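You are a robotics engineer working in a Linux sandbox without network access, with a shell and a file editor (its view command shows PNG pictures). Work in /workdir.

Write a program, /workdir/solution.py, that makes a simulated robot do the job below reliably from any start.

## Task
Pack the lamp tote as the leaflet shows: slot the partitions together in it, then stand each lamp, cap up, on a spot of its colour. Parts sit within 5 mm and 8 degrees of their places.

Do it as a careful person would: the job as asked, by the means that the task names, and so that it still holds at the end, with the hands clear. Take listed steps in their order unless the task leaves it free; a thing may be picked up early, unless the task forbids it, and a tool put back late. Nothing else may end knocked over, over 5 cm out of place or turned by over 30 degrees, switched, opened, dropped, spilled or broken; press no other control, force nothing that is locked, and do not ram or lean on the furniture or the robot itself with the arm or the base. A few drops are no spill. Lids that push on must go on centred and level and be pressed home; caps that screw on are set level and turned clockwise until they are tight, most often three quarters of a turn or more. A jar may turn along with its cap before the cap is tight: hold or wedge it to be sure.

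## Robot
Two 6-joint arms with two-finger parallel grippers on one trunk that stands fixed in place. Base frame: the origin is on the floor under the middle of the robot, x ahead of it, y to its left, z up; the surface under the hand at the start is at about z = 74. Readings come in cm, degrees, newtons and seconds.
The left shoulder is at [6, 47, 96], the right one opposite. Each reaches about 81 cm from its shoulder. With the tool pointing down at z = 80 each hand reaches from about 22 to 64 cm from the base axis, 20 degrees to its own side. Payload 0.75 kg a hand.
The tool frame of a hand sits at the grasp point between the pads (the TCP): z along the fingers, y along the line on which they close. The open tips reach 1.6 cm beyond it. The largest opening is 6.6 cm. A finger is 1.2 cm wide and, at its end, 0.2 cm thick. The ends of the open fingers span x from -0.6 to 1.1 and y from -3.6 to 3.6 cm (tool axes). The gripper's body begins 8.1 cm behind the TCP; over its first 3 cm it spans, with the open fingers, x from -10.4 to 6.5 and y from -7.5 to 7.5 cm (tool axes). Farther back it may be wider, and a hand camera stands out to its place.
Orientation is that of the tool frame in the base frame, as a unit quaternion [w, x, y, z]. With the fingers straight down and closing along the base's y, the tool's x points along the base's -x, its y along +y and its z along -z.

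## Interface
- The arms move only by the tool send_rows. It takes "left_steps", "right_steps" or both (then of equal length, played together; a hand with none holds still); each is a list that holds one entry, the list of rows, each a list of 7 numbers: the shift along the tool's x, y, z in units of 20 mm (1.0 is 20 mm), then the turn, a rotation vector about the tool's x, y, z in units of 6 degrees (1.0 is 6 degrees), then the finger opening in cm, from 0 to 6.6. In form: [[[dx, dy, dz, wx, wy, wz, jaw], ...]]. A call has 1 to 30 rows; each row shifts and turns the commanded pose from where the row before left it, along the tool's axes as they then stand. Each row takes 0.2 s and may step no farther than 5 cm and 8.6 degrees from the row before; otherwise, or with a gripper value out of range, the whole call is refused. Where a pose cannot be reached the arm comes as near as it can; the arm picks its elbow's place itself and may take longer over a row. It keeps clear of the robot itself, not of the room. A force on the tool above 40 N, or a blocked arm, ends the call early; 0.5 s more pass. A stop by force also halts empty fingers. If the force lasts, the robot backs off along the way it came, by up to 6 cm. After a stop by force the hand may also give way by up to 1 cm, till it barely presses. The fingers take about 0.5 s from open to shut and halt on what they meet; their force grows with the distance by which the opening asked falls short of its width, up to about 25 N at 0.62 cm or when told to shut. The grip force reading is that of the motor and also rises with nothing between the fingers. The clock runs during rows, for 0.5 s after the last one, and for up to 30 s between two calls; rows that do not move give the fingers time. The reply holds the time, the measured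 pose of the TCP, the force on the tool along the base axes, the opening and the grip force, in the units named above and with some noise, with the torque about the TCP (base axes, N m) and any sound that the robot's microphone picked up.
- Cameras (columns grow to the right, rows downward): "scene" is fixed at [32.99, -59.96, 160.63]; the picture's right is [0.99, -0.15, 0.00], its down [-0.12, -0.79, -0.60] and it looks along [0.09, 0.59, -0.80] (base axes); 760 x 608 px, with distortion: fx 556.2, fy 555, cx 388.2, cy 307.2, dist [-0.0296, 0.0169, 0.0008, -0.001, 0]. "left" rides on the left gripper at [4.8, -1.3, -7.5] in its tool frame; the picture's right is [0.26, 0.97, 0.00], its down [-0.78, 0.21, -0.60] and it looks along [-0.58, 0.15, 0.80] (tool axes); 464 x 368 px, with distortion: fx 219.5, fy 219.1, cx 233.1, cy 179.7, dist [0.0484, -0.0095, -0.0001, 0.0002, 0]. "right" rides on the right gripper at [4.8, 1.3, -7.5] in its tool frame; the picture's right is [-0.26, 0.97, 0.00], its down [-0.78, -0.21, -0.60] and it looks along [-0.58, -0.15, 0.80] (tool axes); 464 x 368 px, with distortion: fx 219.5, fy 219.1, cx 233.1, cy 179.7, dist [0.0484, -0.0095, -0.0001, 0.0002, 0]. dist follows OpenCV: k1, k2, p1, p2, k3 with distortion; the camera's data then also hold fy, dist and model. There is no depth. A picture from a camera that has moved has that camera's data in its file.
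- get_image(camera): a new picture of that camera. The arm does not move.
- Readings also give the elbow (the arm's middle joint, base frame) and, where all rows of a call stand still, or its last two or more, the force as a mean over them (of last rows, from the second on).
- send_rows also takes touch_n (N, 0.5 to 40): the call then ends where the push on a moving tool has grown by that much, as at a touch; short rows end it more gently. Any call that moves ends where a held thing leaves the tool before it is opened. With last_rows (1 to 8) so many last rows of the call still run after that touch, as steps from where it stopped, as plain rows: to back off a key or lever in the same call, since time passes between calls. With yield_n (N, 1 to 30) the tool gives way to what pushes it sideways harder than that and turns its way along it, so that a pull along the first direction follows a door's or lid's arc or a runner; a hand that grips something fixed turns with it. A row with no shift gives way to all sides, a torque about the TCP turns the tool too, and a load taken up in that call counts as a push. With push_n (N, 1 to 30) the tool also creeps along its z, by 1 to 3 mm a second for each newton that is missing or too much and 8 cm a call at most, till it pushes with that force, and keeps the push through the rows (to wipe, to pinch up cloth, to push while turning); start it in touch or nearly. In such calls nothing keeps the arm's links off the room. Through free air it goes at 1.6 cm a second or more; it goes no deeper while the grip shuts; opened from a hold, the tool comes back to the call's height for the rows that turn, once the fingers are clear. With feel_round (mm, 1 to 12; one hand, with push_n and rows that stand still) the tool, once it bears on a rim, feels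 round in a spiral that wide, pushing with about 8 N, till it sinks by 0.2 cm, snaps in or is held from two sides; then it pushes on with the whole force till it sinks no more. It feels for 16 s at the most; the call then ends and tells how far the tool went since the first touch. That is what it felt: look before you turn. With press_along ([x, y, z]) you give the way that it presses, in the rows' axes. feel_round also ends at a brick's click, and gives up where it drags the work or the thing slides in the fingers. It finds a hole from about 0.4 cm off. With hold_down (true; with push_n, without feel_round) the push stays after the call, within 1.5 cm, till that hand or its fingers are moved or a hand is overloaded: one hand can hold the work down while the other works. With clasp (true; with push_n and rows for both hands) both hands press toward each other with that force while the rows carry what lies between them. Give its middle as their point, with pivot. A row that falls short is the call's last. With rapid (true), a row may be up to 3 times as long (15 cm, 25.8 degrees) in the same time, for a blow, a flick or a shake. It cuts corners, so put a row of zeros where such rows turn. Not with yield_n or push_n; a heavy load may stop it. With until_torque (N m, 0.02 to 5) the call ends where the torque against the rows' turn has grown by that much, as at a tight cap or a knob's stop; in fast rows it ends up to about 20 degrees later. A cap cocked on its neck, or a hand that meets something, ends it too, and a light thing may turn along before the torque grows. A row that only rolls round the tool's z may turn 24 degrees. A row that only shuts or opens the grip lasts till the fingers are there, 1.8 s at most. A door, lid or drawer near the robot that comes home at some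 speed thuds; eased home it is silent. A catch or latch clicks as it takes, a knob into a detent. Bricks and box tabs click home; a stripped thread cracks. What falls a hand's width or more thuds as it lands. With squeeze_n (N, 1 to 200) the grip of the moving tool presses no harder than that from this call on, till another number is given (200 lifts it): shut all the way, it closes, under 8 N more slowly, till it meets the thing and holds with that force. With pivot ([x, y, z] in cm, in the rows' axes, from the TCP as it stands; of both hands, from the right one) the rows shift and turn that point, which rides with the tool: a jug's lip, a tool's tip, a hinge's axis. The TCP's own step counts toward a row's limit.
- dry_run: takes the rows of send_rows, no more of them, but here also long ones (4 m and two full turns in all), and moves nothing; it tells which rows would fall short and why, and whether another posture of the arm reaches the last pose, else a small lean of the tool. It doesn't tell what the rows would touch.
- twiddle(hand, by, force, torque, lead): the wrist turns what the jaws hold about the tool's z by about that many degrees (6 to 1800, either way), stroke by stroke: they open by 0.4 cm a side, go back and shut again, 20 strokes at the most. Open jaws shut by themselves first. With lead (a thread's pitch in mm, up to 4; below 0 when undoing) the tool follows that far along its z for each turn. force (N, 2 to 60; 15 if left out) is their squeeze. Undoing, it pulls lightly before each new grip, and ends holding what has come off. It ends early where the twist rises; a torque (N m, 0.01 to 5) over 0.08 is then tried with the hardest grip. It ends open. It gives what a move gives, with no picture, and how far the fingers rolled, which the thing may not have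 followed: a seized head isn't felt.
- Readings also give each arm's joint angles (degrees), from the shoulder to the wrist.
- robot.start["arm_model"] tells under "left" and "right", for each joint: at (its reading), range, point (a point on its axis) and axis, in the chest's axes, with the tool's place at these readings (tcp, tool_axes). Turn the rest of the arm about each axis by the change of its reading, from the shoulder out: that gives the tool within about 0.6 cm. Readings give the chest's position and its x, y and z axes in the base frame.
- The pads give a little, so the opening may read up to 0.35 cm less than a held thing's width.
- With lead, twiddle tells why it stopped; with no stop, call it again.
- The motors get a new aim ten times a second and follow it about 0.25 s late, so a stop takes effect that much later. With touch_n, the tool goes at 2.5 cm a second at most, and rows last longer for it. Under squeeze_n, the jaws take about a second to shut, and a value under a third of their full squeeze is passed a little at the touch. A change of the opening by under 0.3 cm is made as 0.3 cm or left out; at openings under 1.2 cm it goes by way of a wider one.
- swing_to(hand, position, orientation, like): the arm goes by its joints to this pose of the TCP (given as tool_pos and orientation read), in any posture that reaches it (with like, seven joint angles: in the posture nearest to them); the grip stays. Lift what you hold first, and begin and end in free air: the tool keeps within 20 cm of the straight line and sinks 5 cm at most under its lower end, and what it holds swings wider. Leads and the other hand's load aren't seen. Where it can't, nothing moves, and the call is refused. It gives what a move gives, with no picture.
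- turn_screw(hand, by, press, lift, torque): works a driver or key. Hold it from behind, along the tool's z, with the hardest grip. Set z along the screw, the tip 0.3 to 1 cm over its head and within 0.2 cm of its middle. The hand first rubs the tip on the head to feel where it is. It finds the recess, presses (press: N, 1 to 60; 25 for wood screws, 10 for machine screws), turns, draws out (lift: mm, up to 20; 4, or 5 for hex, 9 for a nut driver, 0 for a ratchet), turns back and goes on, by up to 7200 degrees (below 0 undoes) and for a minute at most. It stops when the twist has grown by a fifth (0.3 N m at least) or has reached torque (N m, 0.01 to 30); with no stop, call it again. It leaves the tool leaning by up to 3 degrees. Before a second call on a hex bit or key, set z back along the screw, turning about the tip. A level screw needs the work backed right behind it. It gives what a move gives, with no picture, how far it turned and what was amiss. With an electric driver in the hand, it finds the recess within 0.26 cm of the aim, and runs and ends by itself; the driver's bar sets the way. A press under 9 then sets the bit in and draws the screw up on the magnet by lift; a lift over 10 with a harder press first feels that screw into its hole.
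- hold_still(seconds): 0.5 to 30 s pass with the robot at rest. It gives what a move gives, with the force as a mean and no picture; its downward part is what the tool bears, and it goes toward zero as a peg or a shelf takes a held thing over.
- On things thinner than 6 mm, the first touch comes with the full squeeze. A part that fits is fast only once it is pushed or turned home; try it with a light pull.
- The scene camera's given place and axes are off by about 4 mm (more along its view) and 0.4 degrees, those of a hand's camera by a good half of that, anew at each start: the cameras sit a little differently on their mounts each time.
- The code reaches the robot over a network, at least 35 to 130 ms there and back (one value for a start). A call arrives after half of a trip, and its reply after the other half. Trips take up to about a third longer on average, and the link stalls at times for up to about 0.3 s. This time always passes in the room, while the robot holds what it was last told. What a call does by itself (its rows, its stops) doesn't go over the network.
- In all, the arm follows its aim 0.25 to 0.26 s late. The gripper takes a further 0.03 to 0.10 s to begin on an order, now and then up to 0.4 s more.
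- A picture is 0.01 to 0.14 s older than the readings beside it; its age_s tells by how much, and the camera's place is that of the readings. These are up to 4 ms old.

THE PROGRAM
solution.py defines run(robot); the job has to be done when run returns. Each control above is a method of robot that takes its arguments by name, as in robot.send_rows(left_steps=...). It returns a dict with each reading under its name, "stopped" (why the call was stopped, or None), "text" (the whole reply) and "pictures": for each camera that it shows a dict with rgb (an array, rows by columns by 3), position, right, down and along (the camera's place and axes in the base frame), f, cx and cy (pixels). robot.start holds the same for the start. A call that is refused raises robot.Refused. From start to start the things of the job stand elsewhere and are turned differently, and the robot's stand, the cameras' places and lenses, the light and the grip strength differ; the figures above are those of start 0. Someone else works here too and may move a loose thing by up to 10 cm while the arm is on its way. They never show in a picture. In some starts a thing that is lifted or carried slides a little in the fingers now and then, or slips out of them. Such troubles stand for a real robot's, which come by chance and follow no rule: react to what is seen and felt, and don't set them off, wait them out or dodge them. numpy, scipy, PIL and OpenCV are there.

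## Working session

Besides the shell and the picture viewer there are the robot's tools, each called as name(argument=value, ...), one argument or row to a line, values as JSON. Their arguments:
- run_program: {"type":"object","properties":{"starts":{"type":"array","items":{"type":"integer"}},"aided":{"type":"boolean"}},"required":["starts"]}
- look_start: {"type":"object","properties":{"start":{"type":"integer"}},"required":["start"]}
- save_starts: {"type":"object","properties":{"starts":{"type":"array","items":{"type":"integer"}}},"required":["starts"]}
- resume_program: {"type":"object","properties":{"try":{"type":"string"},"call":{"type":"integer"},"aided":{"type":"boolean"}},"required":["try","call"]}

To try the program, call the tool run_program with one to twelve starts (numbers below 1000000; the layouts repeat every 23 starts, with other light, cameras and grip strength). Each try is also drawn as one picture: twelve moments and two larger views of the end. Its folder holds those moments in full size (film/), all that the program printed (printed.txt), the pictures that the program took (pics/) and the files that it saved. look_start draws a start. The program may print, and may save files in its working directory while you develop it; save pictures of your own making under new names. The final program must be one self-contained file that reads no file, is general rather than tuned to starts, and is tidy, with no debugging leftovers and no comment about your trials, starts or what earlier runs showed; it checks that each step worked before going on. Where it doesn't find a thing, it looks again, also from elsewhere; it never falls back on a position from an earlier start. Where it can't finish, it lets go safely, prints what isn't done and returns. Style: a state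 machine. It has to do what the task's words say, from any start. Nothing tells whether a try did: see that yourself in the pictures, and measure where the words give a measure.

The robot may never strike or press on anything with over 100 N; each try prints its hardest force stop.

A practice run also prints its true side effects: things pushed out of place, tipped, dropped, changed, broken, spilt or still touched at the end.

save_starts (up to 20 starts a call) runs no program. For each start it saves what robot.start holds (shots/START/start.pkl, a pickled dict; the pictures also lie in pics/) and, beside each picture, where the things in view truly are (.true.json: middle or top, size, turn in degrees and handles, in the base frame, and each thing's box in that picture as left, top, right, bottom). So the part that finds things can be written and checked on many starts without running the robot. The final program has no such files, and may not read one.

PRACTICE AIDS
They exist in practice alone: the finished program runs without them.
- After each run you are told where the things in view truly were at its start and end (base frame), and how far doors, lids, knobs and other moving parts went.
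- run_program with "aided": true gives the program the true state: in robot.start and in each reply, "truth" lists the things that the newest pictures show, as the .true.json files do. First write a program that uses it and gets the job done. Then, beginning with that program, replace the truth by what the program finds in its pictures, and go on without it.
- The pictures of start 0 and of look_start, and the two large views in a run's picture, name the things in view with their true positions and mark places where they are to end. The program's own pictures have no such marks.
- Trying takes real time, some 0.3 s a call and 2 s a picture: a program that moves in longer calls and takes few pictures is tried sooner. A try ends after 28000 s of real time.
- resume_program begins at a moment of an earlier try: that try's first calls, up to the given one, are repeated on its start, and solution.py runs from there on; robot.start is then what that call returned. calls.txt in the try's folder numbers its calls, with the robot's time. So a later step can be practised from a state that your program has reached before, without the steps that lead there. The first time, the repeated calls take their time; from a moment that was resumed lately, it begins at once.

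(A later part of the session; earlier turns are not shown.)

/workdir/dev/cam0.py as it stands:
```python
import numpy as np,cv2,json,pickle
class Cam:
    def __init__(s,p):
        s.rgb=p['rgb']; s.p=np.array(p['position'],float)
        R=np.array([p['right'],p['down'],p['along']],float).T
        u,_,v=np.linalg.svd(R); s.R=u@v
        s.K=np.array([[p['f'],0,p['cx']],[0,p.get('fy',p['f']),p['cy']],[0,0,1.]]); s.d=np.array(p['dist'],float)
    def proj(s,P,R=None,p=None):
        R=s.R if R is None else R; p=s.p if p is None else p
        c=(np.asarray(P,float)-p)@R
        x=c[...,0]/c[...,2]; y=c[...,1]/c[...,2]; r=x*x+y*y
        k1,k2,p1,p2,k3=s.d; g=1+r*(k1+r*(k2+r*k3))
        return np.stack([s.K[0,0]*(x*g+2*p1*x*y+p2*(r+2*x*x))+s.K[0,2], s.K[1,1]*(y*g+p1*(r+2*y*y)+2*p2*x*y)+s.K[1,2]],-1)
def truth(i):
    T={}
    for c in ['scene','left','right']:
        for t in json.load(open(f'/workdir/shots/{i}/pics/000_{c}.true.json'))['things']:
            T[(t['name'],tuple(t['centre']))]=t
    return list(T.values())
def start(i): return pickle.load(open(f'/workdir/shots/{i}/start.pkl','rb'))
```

```bash
cd /workdir; cat src/i_eyes.py src/e_rig.py
```

```text
# ---------------------------------------------------------------- looking

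TABLE = grid(np.arange(18, 82, 0.8), np.arange(-62, 62, 0.8))


def on_table(turn, shift):
    """The doubt of a thing that rests on the table."""
    return spread(np.array([0.02, 0.02, turn]), np.array([shift, shift, 0.01]))


class Looker(Mover):
    """Finds the things in the cameras' pictures and keeps track of them."""

    def __init__(self, robot):
        super().__init__(robot)
        self.gains = {}
        self.tote_jumps = 0
        self.mat = np.zeros(len(TABLE), bool)

    def picture(self, camera):
        view = View(self.robot.get_image(camera=camera)['pictures'][camera], self.gains.get(camera))
        self.gains[camera], view.side = view.gain, camera
        return view

    def snap(self, arm):
        """A view from the arm's camera, placed by the calibration, with the robot masked out."""
        view, other = self.picture(arm.side), self.other(arm)
        arm.q = view.q = self.rig.motors_of(arm.side, view.T, arm.q)
        view.T, view.doubt = self.rig.camera(arm.side, view.q), spread(0.15, 0.06)
        view.block_fingers(arm.T, arm.width, 5)
        view.block_fingers(other.T, other.width, 3)
        view.block_balls(self.balls(other, other.q, hand_balls(other.width))[FINGER_BALLS:])
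        return view

    def overview(self):
        view = self.picture('scene')
        for arm in self.arms:
            view.block_balls(self.balls(arm, arm.q, hand_balls(arm.width)))
        return view

    def look(self, arm):
        """Take a view, bring all that it shows up to date, and return it."""
        view = self.snap(arm)
        view.shows_tote = self.track_tote(view)
        self.review(view)
        return view

    def contents(self, base):
        return [thing for thing in self.resting() if thing.base is base]

    def body(self, thing):
        """The thing together with what stands in it."""
        inside = [(t.shape, t.T) for t in self.contents(thing)]
        return Group([(thing.shape, np.eye(4))] + inside) if inside else thing.shape

    def screens(self, without=()):
        """Boxes that hide what lies behind them."""
        return [STAND] + [b for thing in self.things if thing not in without
                          for b in thing.shape.boxes(self.where(thing))]

    def vacated(self, view, thing):
        """Whether the view shows bare mat where the thing should be."""
        P = apply(self.where(thing), np.vstack([M for kind, M in thing.shape.marks() if kind != 'mat']))
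        mat, seen = view.lookup(view.kind('mat'), view.project(P))
        seen &= ~hidden(view.T[:3, 3], P, self.screens([thing] + self.contents(thing)))
        return seen.sum() >= 4 and mat[seen].mean() > 0.5

    def places(self, view, centre=None, radius=0.0, yaws=(0,), thin=1):
        """Places (x, y, yaw) on the table that lie in the view, within the radius of centre if given."""
        xy = TABLE[(np.rint((TABLE - TABLE[0]) / 0.8) % thin == 0).all(1)]
        if centre is not None:
            xy = xy[np.linalg.norm(xy - centre[:2], axis=1) < radius]
        else:
            xy = xy[view.sees(np.c_[xy, np.full(len(xy), TABLE_Z + 2)])]
        if view.side != 'scene':
            xy = xy[np.linalg.norm(xy - view.T[:2, 3], axis=1) < 48]
        return np.c_[np.repeat(xy, len(yaws), 0), np.tile(yaws, len(xy))]

    def sightings(self, view, body, places, count, screens, turn=3.0, rest=np.eye(4), marks=None):
        """Fits of the body from those places at which its marks show best."""
        marks = [(kind, apply(rest, M)) for kind, M in marks or body.marks()]
        for T, score in propose([view], marks, places, count, 2.0) if len(places) else []:
            if score > 0.45:
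                fit = Fit([view], body, T @ rest, on_table(turn, 1.0), screens, True)
                if fit.share > 0.3:
                    yield Fit([view], body, fit.T, on_table(turn / 2, 0.5), screens, True)

    def track_tote(self, view):
        """Fit the tote, seeking it if it is not in its place, and learn from it.

        Tell whether it was found; None if the view shows too little of its place to say.
        """
        def expected():
            return self.rig.tote_in(view)

        known = self.tote in self.things
        screens, cov = self.screens([self.tote]), self.rig.doubt(expected)
        fit = Fit([view], TOTE, self.rig.tote, cov + on_table(0.7, 0.2), screens)
        if known and not self.tote.doubted:
            slight = fit.hits < 50 and (fit.seen < 25 or fit.share > 0.7)
            if slight or distance(view.T, fit.T) > 48:
                return None
        if not known or not fit.good(0.75, 50):
            yaws = flat_of(self.rig.tote)[2] + np.arange(-45, 46, 3) * DEG if known else np.arange(0, 360, 4) * DEG
            places = self.places(view, self.rig.tote[:3, 3], 13 if known else 26, yaws, 1 if known else 2)
            rough = on_table(2.5, 0.8) + cov * min(1.0, 0.8 / max(cov[5, 5], 1e-3))
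            for T, _ in propose([view], self.body(self.tote).marks(), places, 3, 1.5):
                rival = Fit([view], TOTE, T, rough, screens)
                if rival.hits * rival.share > 1.1 * fit.hits * fit.share:
                    fit = rival
        if not fit.good(0.62, 50):
            return False
        off = twist_between(self.rig.tote, fit.T)
        if not known:
            self.rig.put_tote(fit.T)
            self.things.append(self.tote)
        elif off @ np.linalg.solve(cov + fit.doubt, off) > 5.5 ** 2:
            self.rig.put_tote(twisted(self.rig.tote, off * [0, 0, 1, 1, 1, 0]), 1.0, 3.0)
            self.tote_jumps += 1
        self.rig.learn(expected, fit)
        self.tote.doubted = False
        view.T = self.rig.camera(view.side, view.q)
        return True

    def refit(self, view, thing):
        """Fit a thing on the table close to its known place; None if too little of it is in sight."""
        screens = self.screens([thing] + self.contents(thing))
        fit = Fit([view], self.body(thing), thing.T, thing.cov + on_table(0.6, 0.2), screens, True)
        if fit.seen < 30:
            return None
        if fit.good():
            if np.trace(fit.doubt[3:, 3:]) < 3 * np.trace(thing.cov[3:, 3:]) + 0.01 or distance(fit.T, thing.T) > 0.4:
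                thing.T, thing.cov = fit.T, fit.doubt
        return fit.good()

    def review(self, view):
        """Check the things on the table against the view, and add those that it newly shows."""
        mat, seen = view.lookup(view.kind('mat'), view.project(np.c_[TABLE, np.full(len(TABLE), TABLE_Z)]))
        self.mat |= seen & (mat > 0.7) & (TABLE[:, 0] < view.T[0, 3] + 8) | (TABLE[:, 0] > 32) & seen & (mat > 0.7)
        view.confirms = []
        for thing in self.contents(None):
            if thing is not self.tote:
                found = self.refit(view, thing)
                if thing.shape in HOLDERS and (found is False or thing.doubted):
                    found = self.seek_holder(view, thing)
                if found:
                    thing.doubted = False
                    view.confirms.append(thing)
                elif thing.shape in LAMPS and self.vacated(view, thing):
                    self.things.remove(thing)
        shapes = [thing.shape for thing in self.things]
        if LEAFLET not in shapes:
            self.seek_leaflet(view)
        for holder in HOLDERS:
            if holder not in shapes:
                self.add_holder(view, holder)
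        self.seek_lamps(view)

    def seek_leaflet(self, view):
        places = self.places(view, np.array([72, 0]), 32, np.arange(-32, 33, 4) * DEG, 2)
        places = places[places[:, 0] > 56]
        for fit in self.sightings(view, LEAFLET, places, 1, self.screens()):
            if fit.good(0.7, 30) and np.linalg.eigvalsh(fit.info[3:5, 3:5])[0] > 3:
                self.things.append(Thing(LEAFLET, fit.T, cov=fit.doubt))

    def best_holder(self, view, body, places, screens):
        fits = [fit for fit in self.sightings(view, body, places, 5, screens) if fit.good(0.55, 60)]
        return max(fits, key=lambda fit: fit.hits * fit.share ** 2, default=None)

    def add_holder(self, view, holder):
        body = Group([(holder, np.eye(4))] + [(holder.plate, seat) for seat in holder.seats])
        places = self.places(view, yaws=np.arange(0, 180, 5) * DEG)
        card, _ = view.lookup(view.kind('card'), view.project(np.c_[places[:, :2], np.full(len(places), TABLE_Z + 1)]))
        fit = self.best_holder(view, body, places[card > 0.3], self.screens())
        if fit is not None and fit.hits > 80:
            thing = Thing(holder, fit.T, cov=fit.doubt)
            self.things += [thing] + [Thing(holder.plate, seat, thing) for seat in holder.seats]
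            view.confirms.append(thing)

    def seek_holder(self, view, thing):
        places = self.places(view, thing.T[:3, 3], 13, flat_of(thing.T)[2] + np.arange(-45, 46, 5) * DEG)
        fit = self.best_holder(view, self.body(thing), places, self.screens([thing] + self.contents(thing)))
        if fit is not None:
            thing.T, thing.cov = fit.T, fit.doubt
        return fit is not None

    def seek_lamps(self, view):
        places = self.places(view)
        places = places[self.space(0).gaps(np.c_[places[:, :2], np.tile([TABLE_Z + 1, 1.2], (len(places), 1))]) > 0]
        for lamp in LAMPS:
            for fit in self.sightings(view, lamp, places, 3, self.screens()):
                free = self.space(0).gaps(np.array([np.r_[fit.T[:3, 3] + UP, 1.2]]))[0] > 0
                if free and fit.good(0.58, 30):
                    self.things.append(Thing(lamp, fit.T, cov=fit.doubt))
                    view.confirms.append(self.things[-1])

    def fit_load(self, arm, views):
        """Find how the load sits in the fingers; tell whether the views showed it well enough."""
        arm.check_load()
        T, pads = self.where(arm.load), arm.T @ pose(None, PAD * UP)
        fits = []
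        for slack in (1.0, 3.0):
            cov = spread(np.array([0.8, 2.5 * slack, 0.8]), np.array([0.2 * slack, 0.06, 0.25 * slack]))
            fits.append(Fit(views, arm.load.shape, T, seen_from(pads, cov, T[:3, 3]), self.screens([arm.load])))
        fit = fits[1] if fits[1].hits > 1.06 * fits[0].hits + 2 else fits[0]
        if fit.good(0.5, 24):
            arm.hold = inv(arm.T) @ fit.T
        return fit.good(0.5, 24)


# ---------------------------------------------------------------- calibration

SIDES = ('left', 'right')


class Rig:
    """Kalman estimate of the tote's place and of each arm's errors.

    Those of an arm are six joint offsets, a twist of its camera and a twist of its mount.
    """

    MISFIT = spread(0.15, 0.04)

    def __init__(self, start):
        self.chains = {side: Chain(start, side) for side in SIDES}
        self.seats = {side: inv(chain.fk(chain.read(start, side))) @ View(start['pictures'][side]).T
                      for side, chain in self.chains.items()}
        self.x = np.zeros(3 + 2 * 18)
        self.forget()

    def forget(self):
        arm = np.r_[np.array([1.0, 0.5, 0.5, 2.5, 2.5, 2.5]) * DEG, [0.2 * DEG] * 3, [0.2] * 3,
                    [0.15 * DEG] * 3, [0.2] * 3]
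        self.P = np.diag(np.r_[1, 1, 1, arm, arm] ** 2)
        self.x[3:] = 0

    def errors(self, side):
        return self.x[3:].reshape(2, 3, 6)[SIDES.index(side)]

    def mount(self, side):
        twist, shoulder = self.errors(side)[2], self.chains[side].shoulder
        R = rot(twist[:3])
        return pose(R, shoulder - R @ shoulder + twist[3:])

    def tool(self, side, q):
        return self.mount(side) @ self.chains[side].fk(q + self.errors(side)[0])

    def motors(self, side, T):
        q = self.chains[side].ik(inv(self.mount(side)) @ T)
        return None if q is None else q - self.errors(side)[0]

    def seat(self, side):
        return twisted(self.seats[side], self.errors(side)[1])

    def camera(self, side, q):
        return self.tool(side, q) @ self.seat(side)

    def motors_of(self, side, camera, near):
        """The motor angles, close to near, at which the camera's place reads as given."""
        chain, T, q = self.chains[side], camera @ inv(self.seats[side]), near
        weight = 1 / np.r_[[0.02 * DEG] * 3, [0.01] * 3]
        for _ in range(2):
            A = np.vstack([chain.jacobian(q) * weight[:, None], np.eye(6) / (0.5 * DEG)])
            b = np.r_[twist_between(chain.fk(q), T) * weight, (near - q) / (0.5 * DEG)]
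            q = q + np.linalg.lstsq(A, b, rcond=None)[0]
        return q

    @property
    def tote(self):
        return flat_pose(*self.x[:3])

    def put_tote(self, T, shift=3.0, turn=10.0):
        self.x[:3] = flat_of(T)
        self.P[:3], self.P[:, :3] = 0, 0
        self.loosen_tote(shift, turn)

    def loosen_tote(self, shift, turn):
        self.P[:3, :3] += np.diag(np.array([shift, shift, turn * DEG]) ** 2)

    def slopes(self, function):
        """How the pose that function gives twists with each estimated number."""
        here, H = function(), np.zeros((6, len(self.x)))
        for k in range(len(self.x)):
            self.x[k] += 1e-5
            H[:, k] = twist_between(here, function()) / 1e-5
            self.x[k] -= 1e-5
        return H

    def doubt(self, function):
        H = self.slopes(function)
        return H @ self.P @ H.T + self.MISFIT

    def tote_in(self, view):
        """Where the tote is expected, in the frame in which the view was placed."""
        return view.T @ inv(self.camera(view.side, view.q)) @ self.tote

    def learn(self, function, fit):
        """Take in a fit of the pose that function predicts."""
        soften = np.linalg.inv(np.eye(6) + fit.info @ self.MISFIT)
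        info, pull = soften @ fit.info, soften @ fit.pull
        before, prior = self.x.copy(), np.linalg.inv(self.P)
        for _ in range(3):
            H = self.slopes(function)
            total = prior + H.T @ info @ H
            self.x += np.linalg.solve(total, H.T @ (pull - info @ twist_between(fit.T, function()))
                                      - prior @ (self.x - before))
        P = np.linalg.inv(total)
        self.P = (P + P.T) / 2
```

```bash
cd /workdir; cat src/d_shapes.py; cat dev/plantest.py dev/dbg.py
```

```text
# ---------------------------------------------------------------- shapes

PITCH = 5.7
# A hand takes things at this distance from its tool point, toward the fingertips.
PAD = 0.8


def grip_at(point, tilt, flipped):
    """The tool's pose with the pads at a point and the fingers leaning toward x."""
    R = tool_axes(0, tilt * DEG, flipped)
    return pose(R, np.array(point) - PAD * R[:, 2])


class Shape:
    """What all bodies offer: boxes that cover them, marks of colour, and an outline as seen from an eye."""

    round, hides_itself = False, True


class Tote(Shape):
    """Origin under its middle, x along its length toward the white spots."""

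    name = 'tote'
    HALF = np.array([14.55, 6.0])
    HEIGHT, WALL, FLOOR, SPOT = 5.4, 0.38, 0.4, 1.39

    def spot(self, colour, row):
        return np.array([(colour - 2) * PITCH, row * PITCH / 2, self.FLOOR + 0.06])

    def marks(self):
        rim = np.array([out * (far - 0.2) + along * half * t + UP * self.HEIGHT
                        for out, along, far, half in self.sides() for t in (-0.8, 0, 0.8)])
        return [('plain', rim)] + [(name, np.array([self.spot(k, row) + [d, 0, 0] for row, d in grid((-1, 1), (-0.6, 0.6))]))
                                   for k, name in enumerate(COLOURS)]

    def sides(self):
        for axis, sign in itertools.product((0, 1), (-1, 1)):
            yield np.eye(3)[axis] * sign, np.eye(3)[1 - axis], self.HALF[axis], self.HALF[1 - axis]

    def boxes(self, T):
        walls = []
        for out, along, far, half in self.sides():
            a, b = out * (far - self.WALL) - along * half, out * far + along * half + UP * self.HEIGHT
            walls.append(box(T, np.minimum(a, b), np.maximum(a, b)))
        return walls + [box(T, (x - 0.3, -0.55, 0), (x + 0.3, 0.55, self.HEIGHT)) for x in (-13.9, 13.9)]

    def outline(self, eye):
        edges = Outline()
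        top = UP * self.HEIGHT
        for out, along, far, half in self.sides():
            a, b = out * far - along * (half - 0.5), out * far + along * (half - 0.5)
            facing = (eye @ out - far) / np.linalg.norm(eye - out * far - along * (eye @ along))
            if facing > 0.12:
                edges.line(a + top, b + top, -out, BRIGHT, 0.6)
                edges.line(a, b, UP, NOT_MAT, 1.0)
            elif facing < 0.02:
                edges.line(a + top, b + top, -out, NOT_MAT)
            if facing < -0.1:
                edges.line(a + top - out * self.WALL, b + top - out * self.WALL, out, BRIGHT, 0.6)
        for corner in grid((-1, 1), (-1, 1)):
            beyond = eye[:2] * corner - self.HALF
            if beyond.max() > 0.5 and beyond.min() < 0:
                foot = np.r_[corner * self.HALF, 0]
                edges.line(foot + 0.8 * UP, foot + top - 0.4 * UP, np.r_[-corner, 0], NOT_MAT, 0.6)
        ring = np.array([heading(a) for a in np.arange(20) * np.pi / 10])
        for colour, row in itertools.product(range(5), (-1, 1)):
            edges.points(self.spot(colour, row) + self.SPOT * ring, np.cross(UP, ring), -ring,
                         BRIGHT if COLOURS[colour] == 'white' else PAINT[colour], 0.3)
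        return edges


class Plate(Shape):
    """A partition.  Origin in the middle of its lower edge, x along it."""

    hides_itself = False
    HALF_THICK, HEIGHT = 0.15, 5.0
    JAW, SQUEEZE, HELD = 2.2, 200, (0.1, 0.6)
    TURNS = [np.eye(4), pose(turn_z(np.pi))]
    # To draw its holder nearer, the fingers may lean it and so gain reach; leaning, it cannot be lifted out.
    LEANS = [turn @ pose(None, 3.5 * UP) @ pose(turn_x(a * DEG)) @ pose(None, -3.5 * UP)
             for turn in TURNS for a in range(-16, 17, 4)]

    def __init__(self, name, length, slots, slots_up):
        self.name, self.half, self.slots = name, length / 2, slots if slots_up else []
        rim = [(-self.half, 0), (self.half, 0), (self.half, 4.2), (self.half - 0.35, 5)]
        for s in sorted(slots, reverse=True):
            rim += [(s + 0.58, 5), (s + 0.22, 4.2), (s + 0.22, 2.5), (s - 0.22, 2.5), (s - 0.22, 4.2), (s - 0.58, 5)]
        rim += [(0.35 - self.half, 5), (-self.half, 4.2)]
        self.rim = np.array([[x, 0, z] for x, z in rim] if slots_up else [[x, 0, 5 - z] for x, z in rim[::-1]], float)

    def boxes(self, T):
        return [box(T, (-self.half, -self.HALF_THICK, 0), (self.half, self.HALF_THICK, self.HEIGHT))]

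    def balls(self):
        along = np.linspace(0.4 - self.half, self.half - 0.4, int(self.half * 1.5))
        return grid(along, [0], [0.4, 2.5, 4.6], [0.4])

    def grips(self):
        """Ways to take it by its faces, from the upper edge, with what each costs, cheapest first."""
        along = [x for x in np.arange(-12.6, 12.7, 0.6 if self.half < 10 else 1.2)
                 if abs(x) < self.half - 0.6 and all(abs(x - s) > 1.1 for s in self.slots)]
        return sorted(((grip_at((x, 0, self.HEIGHT - depth), tilt, flipped),
                        (tilt / 35) ** 2 + (x / 12) ** 2 + 1.5 - depth + 0.3 * flipped)
                       for x, depth, tilt, flipped in itertools.product(along, (1.5, 1.0), range(0, 61, 10), (0, 1))),
                      key=lambda grip: grip[1])

    def entry(self, grip):
        """Poses, from its place, through which it goes in, and after which of them to look.

        The long one has little play lengthwise: its far end goes in first and feels for the wall.
        """
        if not self.slots:
            return [(pose(None, h * UP), check) for h, check in ((5.5, False), (4.0, True), (2.0, False), (-0.05, True))]
        far = -np.sign(grip[0, 3] + 1e-6)
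        return [(pose(turn_y(far * dip / (2 * self.half)), [far * shift, 0, h]), check) for shift, h, dip, check in
                ((-0.15, 5.5, 0, False), (-0.15, 4.95, 1.0, True), (0.22, 4.95, 1.0, False), (0.2, 4.1, 0, True),
                 (0.05, 2.2, 0, False), (0, -0.05, 0, True))]

    def marks(self):
        return [('card', grid(np.linspace(0.7 - self.half, self.half - 0.7, 7), [0], [1.7, 4.0]))]

    def outline(self, eye):
        edges = Outline()
        across = np.array([0.0, 1, 0])
        for a, b in zip(self.rim, np.roll(self.rim, -1, 0)):
            out = unit(np.cross(across, b - a))
            in_slot = abs(a[0]) < self.half - 1 and min(a[2], b[2]) > 0.5 and max(a[2], b[2]) < 4.5
            if in_slot and abs(eye[0] - a[0]) > 0.5 * abs(eye[1]):
                continue
            for side in (-1, 1):
                if (eye[1] * side > self.HALF_THICK) != (out @ (eye - a) > 0):
                    face = across * side * self.HALF_THICK
                    edges.line(a + face, b + face, -out - across * side, BROWN, 0.8 if in_slot else 0.4, 0.35)
        return edges


class Holder(Shape):
    """The wooden foot in which partitions stand at first, with those that are still in it."""

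    BASE, TOP = 0.8, 2.2

    def __init__(self, name, half, seats, plate):
        self.name, self.half, self.plate = name, np.array(half), plate
        self.seats = [pose(None, [0, y, self.BASE]) for y in seats]

    def boxes(self, T):
        rails = [box(T @ seat, (1 - self.half[0], y - 0.3, 0), (self.half[0] - 1, y + 0.3, self.TOP - self.BASE))
                 for seat in self.seats for y in (-0.52, 0.52)]
        return rails + [box(T, np.r_[-self.half, 0], np.r_[self.half, self.BASE])]

    def balls(self):
        return grid(*(np.linspace(0.4 - half, half - 0.4, int(half * 1.5)) for half in self.half), [0.5], [0.5])

    def marks(self):
        inner, outer = self.half - 0.7, self.half + 1.2
        corners = grid((-1, 1), (-1, 1))
        return [('card', np.c_[grid((-1, 0, 1), (-1, 0, 1)) * inner, np.full(9, self.BASE)]),
                ('mat', np.c_[corners * outer, np.zeros(4)])]

    def outline(self, eye):
        edges = Outline()
        for axis, sign in itertools.product((0, 1), (-1, 1)):
            out, along = np.eye(3)[axis] * sign, np.eye(3)[1 - axis] * (self.half[1 - axis] - 0.3)
            facing = eye @ out > self.half[axis]
            middle = out * self.half[axis] + UP * (0 if facing else self.BASE)
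            edges.line(middle - along, middle + along, UP if facing else -out, BROWN, 0.9 if facing else 0.4)
        return edges


class Group(Shape):
    """Several bodies, each with its pose in a common frame, seen as one."""

    def __init__(self, members):
        self.members = members

    def boxes(self, T):
        return [b for shape, local in self.members for b in shape.boxes(T @ local)]

    def marks(self):
        return [(kind, apply(local, M)) for shape, local in self.members for kind, M in shape.marks()]

    def outline(self, eye):
        edges = Outline()
        for shape, local in self.members:
            S = shape.outline(apply(inv(local), eye)).table()
            edges.rows.append(np.hstack([apply(local, S[:, :3]), S[:, 3:6] @ local[:3, :3].T,
                                         S[:, 6:9] @ local[:3, :3].T, S[:, 9:]]))
        return edges


class Lamp(Shape):
    """Origin in the middle of its face, z toward the cap."""

    round, hides_itself = True, False
    GLASS = np.array([[0, 2.0], [0.15, 2.21], [0.5, 2.44], [1.0, 2.49], [1.6, 2.44], [2.5, 2.19], [3.7, 1.8],
                      [5.0, 1.34]])
    CAP, NECK, SHOULDER, HEIGHT, SEAL = 1.32, 5.04, 7.25, 7.7, 1.11
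    JAW, SQUEEZE, HELD = 4.2, 14, (1.9, 3.0)
    TURNS = [pose(turn_z(a * DEG)) for a in range(0, 360, 15)]

    def __init__(self, colour):
        self.colour, self.name = colour, COLOURS[colour] + ' lamp'
        self.z = np.r_[np.linspace(0, 1.6, 160, endpoint=False), np.linspace(1.6, 5.0, 160)]
        profile = PchipInterpolator(*self.GLASS.T)
        self.r, self.slope = profile(self.z), profile(self.z, 1)

    def boxes(self, T):
        return [box(T, (-r, -r, a), (r, r, b)) for a, b, r in
                ((0, 2.3, 2.5), (2.3, 3.6, 2.2), (3.6, self.NECK, 1.8), (self.NECK, self.HEIGHT, self.CAP))]

    def balls(self):
        ring = [np.r_[1.45 * heading(a)[:2], 1.05, 1.05] for a in np.arange(10) * np.pi / 5]
        return np.array(ring + [[0, 0, 3.2, 2.0], [0, 0, 6.3, 1.4]])

    def grips(self):
        """Ways to take it by the cap, with what each costs, cheapest first."""
        return sorted(((grip_at((0, 0, 6.25), tilt, flipped), (tilt / 35) ** 2 + (tilt > 40) + 0.5 * flipped)
                       for tilt, flipped in itertools.product(range(0, 61, 10), (0, 1))), key=lambda grip: grip[1])

    def entry(self, _):
        return [(pose(None, h * UP), check) for h, check in ((5.5, False), (3.2, False), (-0.05, True))]

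    def marks(self):
        return [(COLOURS[self.colour], np.array([[1.7, 0, 1], [-1.7, 0, 1], [0, 1.7, 1], [0, -1.7, 1], [0, 0, 2.5]])),
                ('plain', np.array([[0, 0, 6.0], [0, 0, 7.2]])), ('mat', grid((-2.8, 2.8), (-2.8, 2.8), [0]))]

    def outline(self, eye):
        edges = Outline()
        far = max(np.hypot(eye[0], eye[1]), 1e-3)
        toward = np.array([eye[0], eye[1], 0]) / far if far > 1e-3 else heading(0)
        aside = np.cross(UP, toward)

        def around(cosine, side):
            return np.outer(cosine, toward) + np.outer(side * np.sqrt(1 - cosine ** 2), aside)

        paint = PAINT[self.colour]
        grazing = (self.r + self.slope * (eye[2] - self.z)) / far
        fine = np.interp(np.linspace(-1, 1, 60), grazing[::-1], self.z[::-1])
        z = np.unique(np.r_[fine, self.z[abs(grazing) < 1]])
        cosine = np.clip(np.interp(z, self.z, grazing), -1, 1)
        for side in (-1, 1):
            radial = around(cosine, side)
            P = radial * np.interp(z, self.z, self.r)[:, None] + np.outer(z, UP)
            way = np.r_[0, np.cumsum(np.linalg.norm(np.diff(P, axis=0), axis=1))]
            k = np.unique(np.searchsorted(way, np.arange(0.15, way[-1], 0.3)))
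            normal = unit(radial[k] - np.outer(np.interp(z[k], self.z, self.slope), UP))
            behind = np.linalg.norm(np.cross(unit(eye - P[k]), UP * 6.2 - P[k]), axis=1) < self.CAP + 0.25
            free = ~behind | (z[k] > 4) & (eye[2] - 6 < far)
            if free.any():
                edges.points(P[k][free], unit(np.cross(normal, eye - P[k]))[free], -normal[free], paint, 0.4)
            if far > max(3.0, 0.5 * abs(eye[2] - 6)):
                flank = around(np.array([self.CAP / far]), side)[0]
                edges.line(self.CAP * flank + 5.6 * UP, self.CAP * flank + self.SHOULDER * UP, -flank, NOT_MAT, 0.7, 0.3)
        ring = np.array([heading(a) for a in np.arange(20) * np.pi / 10])
        if eye[2] > self.SHOULDER + 0.25 * far:
            seen = ring[ring @ toward * far > -1.2 * (eye[2] - self.SHOULDER)]
            edges.points(self.SEAL * seen + self.SHOULDER * UP, np.cross(UP, seen), seen, BRIGHT, 0.6)
        front = ring[ring @ toward * far > max(0.5 * far, 3)]
        if len(front) and COLOURS[self.colour] != 'white':
            edges.points(self.CAP * front + self.NECK * UP, np.cross(UP, front), front - UP, paint, 0.6)
        return edges


class Leaflet(Shape):
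    """The leaning board.  Origin in the middle of its lower edge, x away from the robot."""

    name = 'leaflet'
    HALF, LENGTH = 21.05, 30.3
    BOARD = pose(turn_y(30 * DEG), [0, 0, 0.3])

    def boxes(self, T):
        return [box(T @ self.BOARD, (0, -self.HALF, 0), (0.5, self.HALF, self.LENGTH)),
                box(T, (0, -self.HALF, 0), (20, self.HALF, 0.3))]

    def marks(self):
        along = np.linspace(-19, 19, 9)
        border = np.vstack([grid([0], along, [0.8]), grid([0], (-20, 20), (4, 8, 14, 20)), grid([0], along[1::2], [24])])
        return [('white', apply(self.BOARD, border)),
                ('mat', np.vstack([grid([-1.8], along, [0]), grid((1, 4), (-23, 23), [0])]))]

    def outline(self, eye):
        edges = Outline()
        a, b = apply(self.BOARD, grid([0], (-self.HALF, self.HALF), [0]))
        edges.line(a, b, self.BOARD[:3, 2], BRIGHT, 1.0, 1.0)
        for foot in (a, b):
            if (eye[1] - foot[1]) * foot[1] < 0:
                edges.line(foot, foot + 7 * self.BOARD[:3, 2], -foot * [0, 1, 0], BRIGHT, 1.0)
        return edges


TOTE, LEAFLET = Tote(), Leaflet()
LONG = Plate('long partition', 28.0, [PITCH * (k - 1.5) for k in range(4)], True)
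SHORT = Plate('short partition', 11.0, [0.0], False)
HOLDERS = [Holder('narrow holder', (9, 2.5), [0], LONG), Holder('wide holder', (5, 8), [-6, -2, 2, 6], SHORT)]
LAMPS = [Lamp(k) for k in range(len(COLOURS))]


import sys; sys.path.insert(0,'/workdir/dev')
from lib import *
import cam0, traceback
LEAF=pickle.load(open('/workdir/tmp/leaf.pkl','rb')); LEAF[14]=flat_pose(76,-5,0)
class R:
    class Refused(Exception): pass
    def __init__(s,i): s.start=cam0.start(i)
def follow(a,path,learn=True): a.q=path[-1]; a.width=a.jaw; a.n=getattr(a,'n',0)+len(path); return True
def grip(a,jaw,sq=200): a.jaw=a.width=(jaw or (2.5 if a.J.thing.shape.round else .2))
Arm.follow=follow; Arm.grip=grip
class V: pass
def look(J,arm):
    v=V(); v.confirms=J.things; return v
Job.look=look; Job.snap=lambda J,a:None; Job.fit_load=lambda *a:True; Job.watch=lambda *a:[]; Job.recheck=lambda *a:None
def acc(t):
    G=t.grip; p=apply(G,PAD*UP)
    return '%s%s%.0f%s'%(t.arm.side[0].upper(),'' if abs(p[0])<.01 else '(%.1f,%.1f)'%(p[0],p[2]),np.degrees(np.arccos(-G[2,2])),'f' if G[1,1]<0 else '')
def setup(i,move=None):
    J=Job(R(i)); tr=cam0.truth(i)
    for a in J.arms: a.J=J
    g=lambda n:[t for t in tr if n in t['name']]
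    J.rig.put_tote(tp(g('tote')[0])); J.things.append(J.tote); J.things.append(Thing(LEAFLET,LEAF[i]))
    for h,n in zip(HOLDERS,('long','short')):
        ts=g(n); c=np.mean([t['centre'] for t in ts],0); H=Thing(h,flat_pose(c[0],c[1],ts[0]['yaw']*DEG)); J.things+=[H]+[Thing(h.plate,s,H) for s in h.seats]
    for l in LAMPS:
        ts=g(COLOURS[l.colour]+' ref')
        if len(ts)<2: print('  only',len(ts),l.name); ts=ts+[dict(centre=[30+6*l.colour,56,0],yaw=0)]*(2-len(ts))
        J.things+=[Thing(l,tp(t)) for t in ts]
    J.mat=(TABLE[:,0]>min(23,min(t['centre'][0] for t in tr)-3))&(abs(TABLE[:,1])<55)
    return J
def play(J,i):
    st=J.choose; o=[]; t0=time.time(); worst=0; n=0
    try:
        while st is not None and st!=J.finish and n<200:
            t=time.time(); nx=st(); worst=max(worst,time.time()-t); n+=1
            if nx==J.fetch: o.append('| '+J.thing.shape.name[:2]+' '+acc(J.take)+('/%.0f'%np.degrees(np.arccos(J.take.turn[2,2])) if J.take.turn[2,2]<.999 else ''))
            if st==J.tow: o.append('TOW'+str(np.round(J.tow_by/([DEG]*3+[1]*3),1)[2:5]))
            if st==J.hand_over: o.append('~'+str(np.round(J.onward[3][:2,3])))
            if st==J.set_down and nx==J.choose: o.append('_'+str(np.round(J.onward[1][:2,3])))
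            if st==J.insert and nx==J.choose: o.append('>'+acc(J.put)+':%.1f'%J.put.cost)
            st=nx
    except Trouble as e: o.append('TROUBLE %s %s'%(st.__name__,e))
    except Exception: traceback.print_exc()
    print(i,'%.0fs/%.0f'%(time.time()-t0,worst),' '.join(o),flush=True)
if __name__=='__main__':
    for i in map(int,sys.argv[1:]): play(setup(i),i)
import pickle, time
np.set_printoptions(precision=2, suppress=True, linewidth=200)
_LOG = open('log.txt', 'w')
def _log(*a):
    print(*a, file=_LOG); _LOG.flush()
_S = dict(truth=None, n=0, calls=0, job=None, clock=0, pics=0)
_KEY = {'tote': 'tote', 'long': 'long partition', 'short': 'short partition'}
def _truth(shape, T):
    if not _S['truth']: return ''
    c = apply(T, [0, 0, {'tote': 2.7}.get(shape.name, getattr(shape, 'HEIGHT', 0) / 2)])
    w = shape.name.split()[0]
    ts = [t for t in _S['truth'] if (t['name'].startswith(w) or w == 'tote' and 'tote' in t['name'])]
    if not ts: return 'no truth'
    t = min(ts, key=lambda t: np.linalg.norm(c - t['centre']))
    return 'est-true %s dyaw %.1f tilt %.1f/%s' % (c - t['centre'], 0 if shape.round else wrap(2 * (flat_of(T)[2] - t['yaw'] * DEG)) / 2 / DEG, np.degrees(np.arccos(min(1, T[2, 2]))), t.get('tilt'))
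class _Robot:
    def __init__(s, r): s.r = r; s.start = r.start; s.Refused = r.Refused
    def __getattr__(s, n):
        f = getattr(s.r, n)
        def g(**k):
            o = f(**k); _S['calls'] += 1
            if o.get('truth'): _S['truth'] = o['truth']
            if 'clock' in o: _S['clock'] = o['clock']
            if o.get('stopped') or 'out of reach' in o['text']: _log('   STOPPED', n, o['stopped'], [l for l in o['text'].split('\n') if l.split(':')[0].strip() not in o])
            elif n != 'get_image':
                extra = [l for l in o['text'].split('\n') if not l.split(':')[0].strip() in o and l.strip()]
                if extra and extra != _S.get('extra'): _log('   text', extra)
                _S['extra'] = extra
            if n == 'get_image': _S['pic'] = o['pictures'][k['camera']]['rgb']; _S['pics'] += 1
            else: _S['reply'] = o
            return o
        return g
def _wrap(cls, name, after=None, before=None):
    f = getattr(cls, name)
    def g(self, *a, **k):
        if before: before(self, *a, **k)
        r = f(self, *a, **k)
        if after: after(self, r, *a, **k)
        return r
    g.__name__ = name
    setattr(cls, name, g)
_ALL = [TOTE, LEAFLET, LONG, SHORT] + HOLDERS + LAMPS
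def _state(J):
    ix = lambda t: None if t is None else J.things.index(t)
    return dict(x=J.rig.x.copy(), P=J.rig.P.copy(), mat=J.mat.copy(),
                things=[(_ALL.index(t.shape), t.T, ix(t.base), t.cov) for t in J.things],
                arms=[dict(q=a.q, width=a.width, jaw=a.jaw, load=ix(a.load), hold=a.hold) for a in J.arms])
def _snapped(J, v, *a):
    v.n = _S['n']; _S['n'] += 1
    d = {k: x for k, x in v.__dict__.items() if k not in ('rgb', '_kinds', 'blocked')}
    pickle.dump(dict(view=d, png=cv2.imencode('.jpg', np.asarray(_S['pic'])[..., :3], [1, 97, cv2.IMWRITE_JPEG_SAMPLING_FACTOR, cv2.IMWRITE_JPEG_SAMPLING_FACTOR_444])[1], blocked=cv2.imencode('.png', v.blocked)[1], state=_state(J), truth=_S['truth'], call=_S['calls']), _VIEWS); _VIEWS.flush()
_VIEWS = open('views.pkl', 'wb')
_wrap(Looker, 'snap', _snapped); _wrap(Looker, 'overview', _snapped)
_fi = Fit.__init__
def _fit(self, *a, **k):
    _fi(self, *a, **k); _S['fit'] = self
Fit.__init__ = _fit
_wrap(Rig, 'learn', before=lambda r, fn, fit: _S.update(tf=(fit.hits, fit.seen, twist_between(r.tote, fit.T) / ([DEG] * 3 + [1] * 3))))
_wrap(Looker, 'track_tote', lambda J, r, v: _log('   v%d %s tote' % (v.n, v.side), r, *(('%d/%d' % _S['tf'][:2], _S['tf'][2], 'jumps', J.tote_jumps, _truth(TOTE, J.rig.tote)) if r else ('%d/%d' % (_S['fit'].hits, _S['fit'].seen),))))
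_wrap(Looker, 'review', lambda J, r, v: _log('   v%d confirms' % v.n, [t.shape.name[:6] for t in v.confirms], 'missing', [s.name for s in J.missing()]))
_wrap(Looker, 'fit_load', before=lambda J, arm, vs: _S.update(hold=arm.hold),
      after=lambda J, r, arm, vs: _log('   v%s load' % [v.n for v in vs], r, '%d/%d' % (_S['fit'].hits, _S['fit'].seen), 'slid', twist_between(np.eye(4), pose(None, -PAD * UP) @ arm.hold @ inv(_S['hold']) @ pose(None, PAD * UP)) / ([DEG] * 3 + [1] * 3), 'w', arm.width, _truth(arm.load.shape, J.where(arm.load))))
_wrap(Arm, 'settle', before=lambda a, T, *r: _S.update(m0=(a.miss(T), _S['calls'])), after=lambda a, r, T, *x: _log('   settle %.2f -> %.2f in %d' % (_S['m0'][0], a.miss(T), _S['calls'] - _S['m0'][1])))
_wrap(Arm, 'grip', lambda a, r, *x: _log('   grip', a.side, x, 'width', a.width, 'force', _S['reply'][a.side + '_finger_force']))
_wrap(Job, 'lower', lambda J, r, arm, P: _log('   lower', r, 'off', (lambda x: np.r_[P[:3, :3].T @ x[:3] / DEG, P[:3, :3].T @ x[3:]])(twist_between(P, J.where(arm.load))), 'F', _S['reply'][arm.side + '_contact_force']))
_wrap(Job, 'recheck', lambda J, r, vs: _log('   packed', ' '.join('%s %.2f/%.1f' % (t.shape.name[:2], *min(g.error(t.T) for s in STEPS for g in s if g.shape is t.shape)) for t in J.contents(J.tote))))
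def _acc(t):
    G = t.grip; p = apply(G, PAD * UP)
    return '%s x %.1f z %.1f tilt %.0f flip %d lean %.0f cost %.2f' % (t.arm.side, p[0], p[2], np.degrees(np.arccos(-G[2, 2])), G[1, 1] < 0, np.degrees(np.arccos(min(1, t.turn[2, 2]))), t.cost)
def _enter(name):
    def before(J):
        _log('%s t=%.0f call=%d cpu=%.0f' % (name.upper(), _S['clock'], _S['calls'], time.process_time()), *((J.thing.shape.name, J.where(J.thing)[:3, 3], _acc(J.take), 'goal', J.goal.T[:2, 3]) if name == 'fetch' else (_acc(J.put),) if name == 'insert' else ()))
    return before
for _n in _STATES if '_STATES' in globals() else ('calibrate', 'survey', 'choose', 'fetch', 'tow', 'carry', 'set_down', 'hand_over', 'insert', 'recover', 'search', 'inspect', 'finish'):
    if hasattr(Job, _n): _wrap(Job, _n, before=_enter(_n))
_print = print
def print(*a, **k):
    _print(*a, **k)
    if 'file' not in k: _print('>>>', *a, file=_LOG)
def run(robot):
    pickle.dump({k: v for k, v in robot.start.items()}, open('start.pkl', 'wb'))
    J = Job(_Robot(robot))
    try:
        J.execute()
    except Exception:
        import traceback; print(traceback.format_exc())
    print('calls', _S['calls'], 'pics', _S['pics'], 'clock', _S['clock'], 'cpu %.0f' % time.process_time())
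    for t in J.things: _log(t.shape.name, J.where(t)[:3, 3], flat_of(J.where(t))[2] / DEG)

_FOL = open('follow.pkl', 'wb')
def _fb(a, path, learn=True): _S['fb'] = (a.q.copy(), None if a.order is None else a.order.copy(), a.lean.copy(), a.trim.copy(), _S['clock'])
def _fa(a, r, path, learn=True): pickle.dump((a.side, _S['fb'], np.array(path), a.order, a.q.copy(), learn, a.load is not None, _S['clock']), _FOL); _FOL.flush()
_wrap(Arm, 'follow', _fa, _fb)
```

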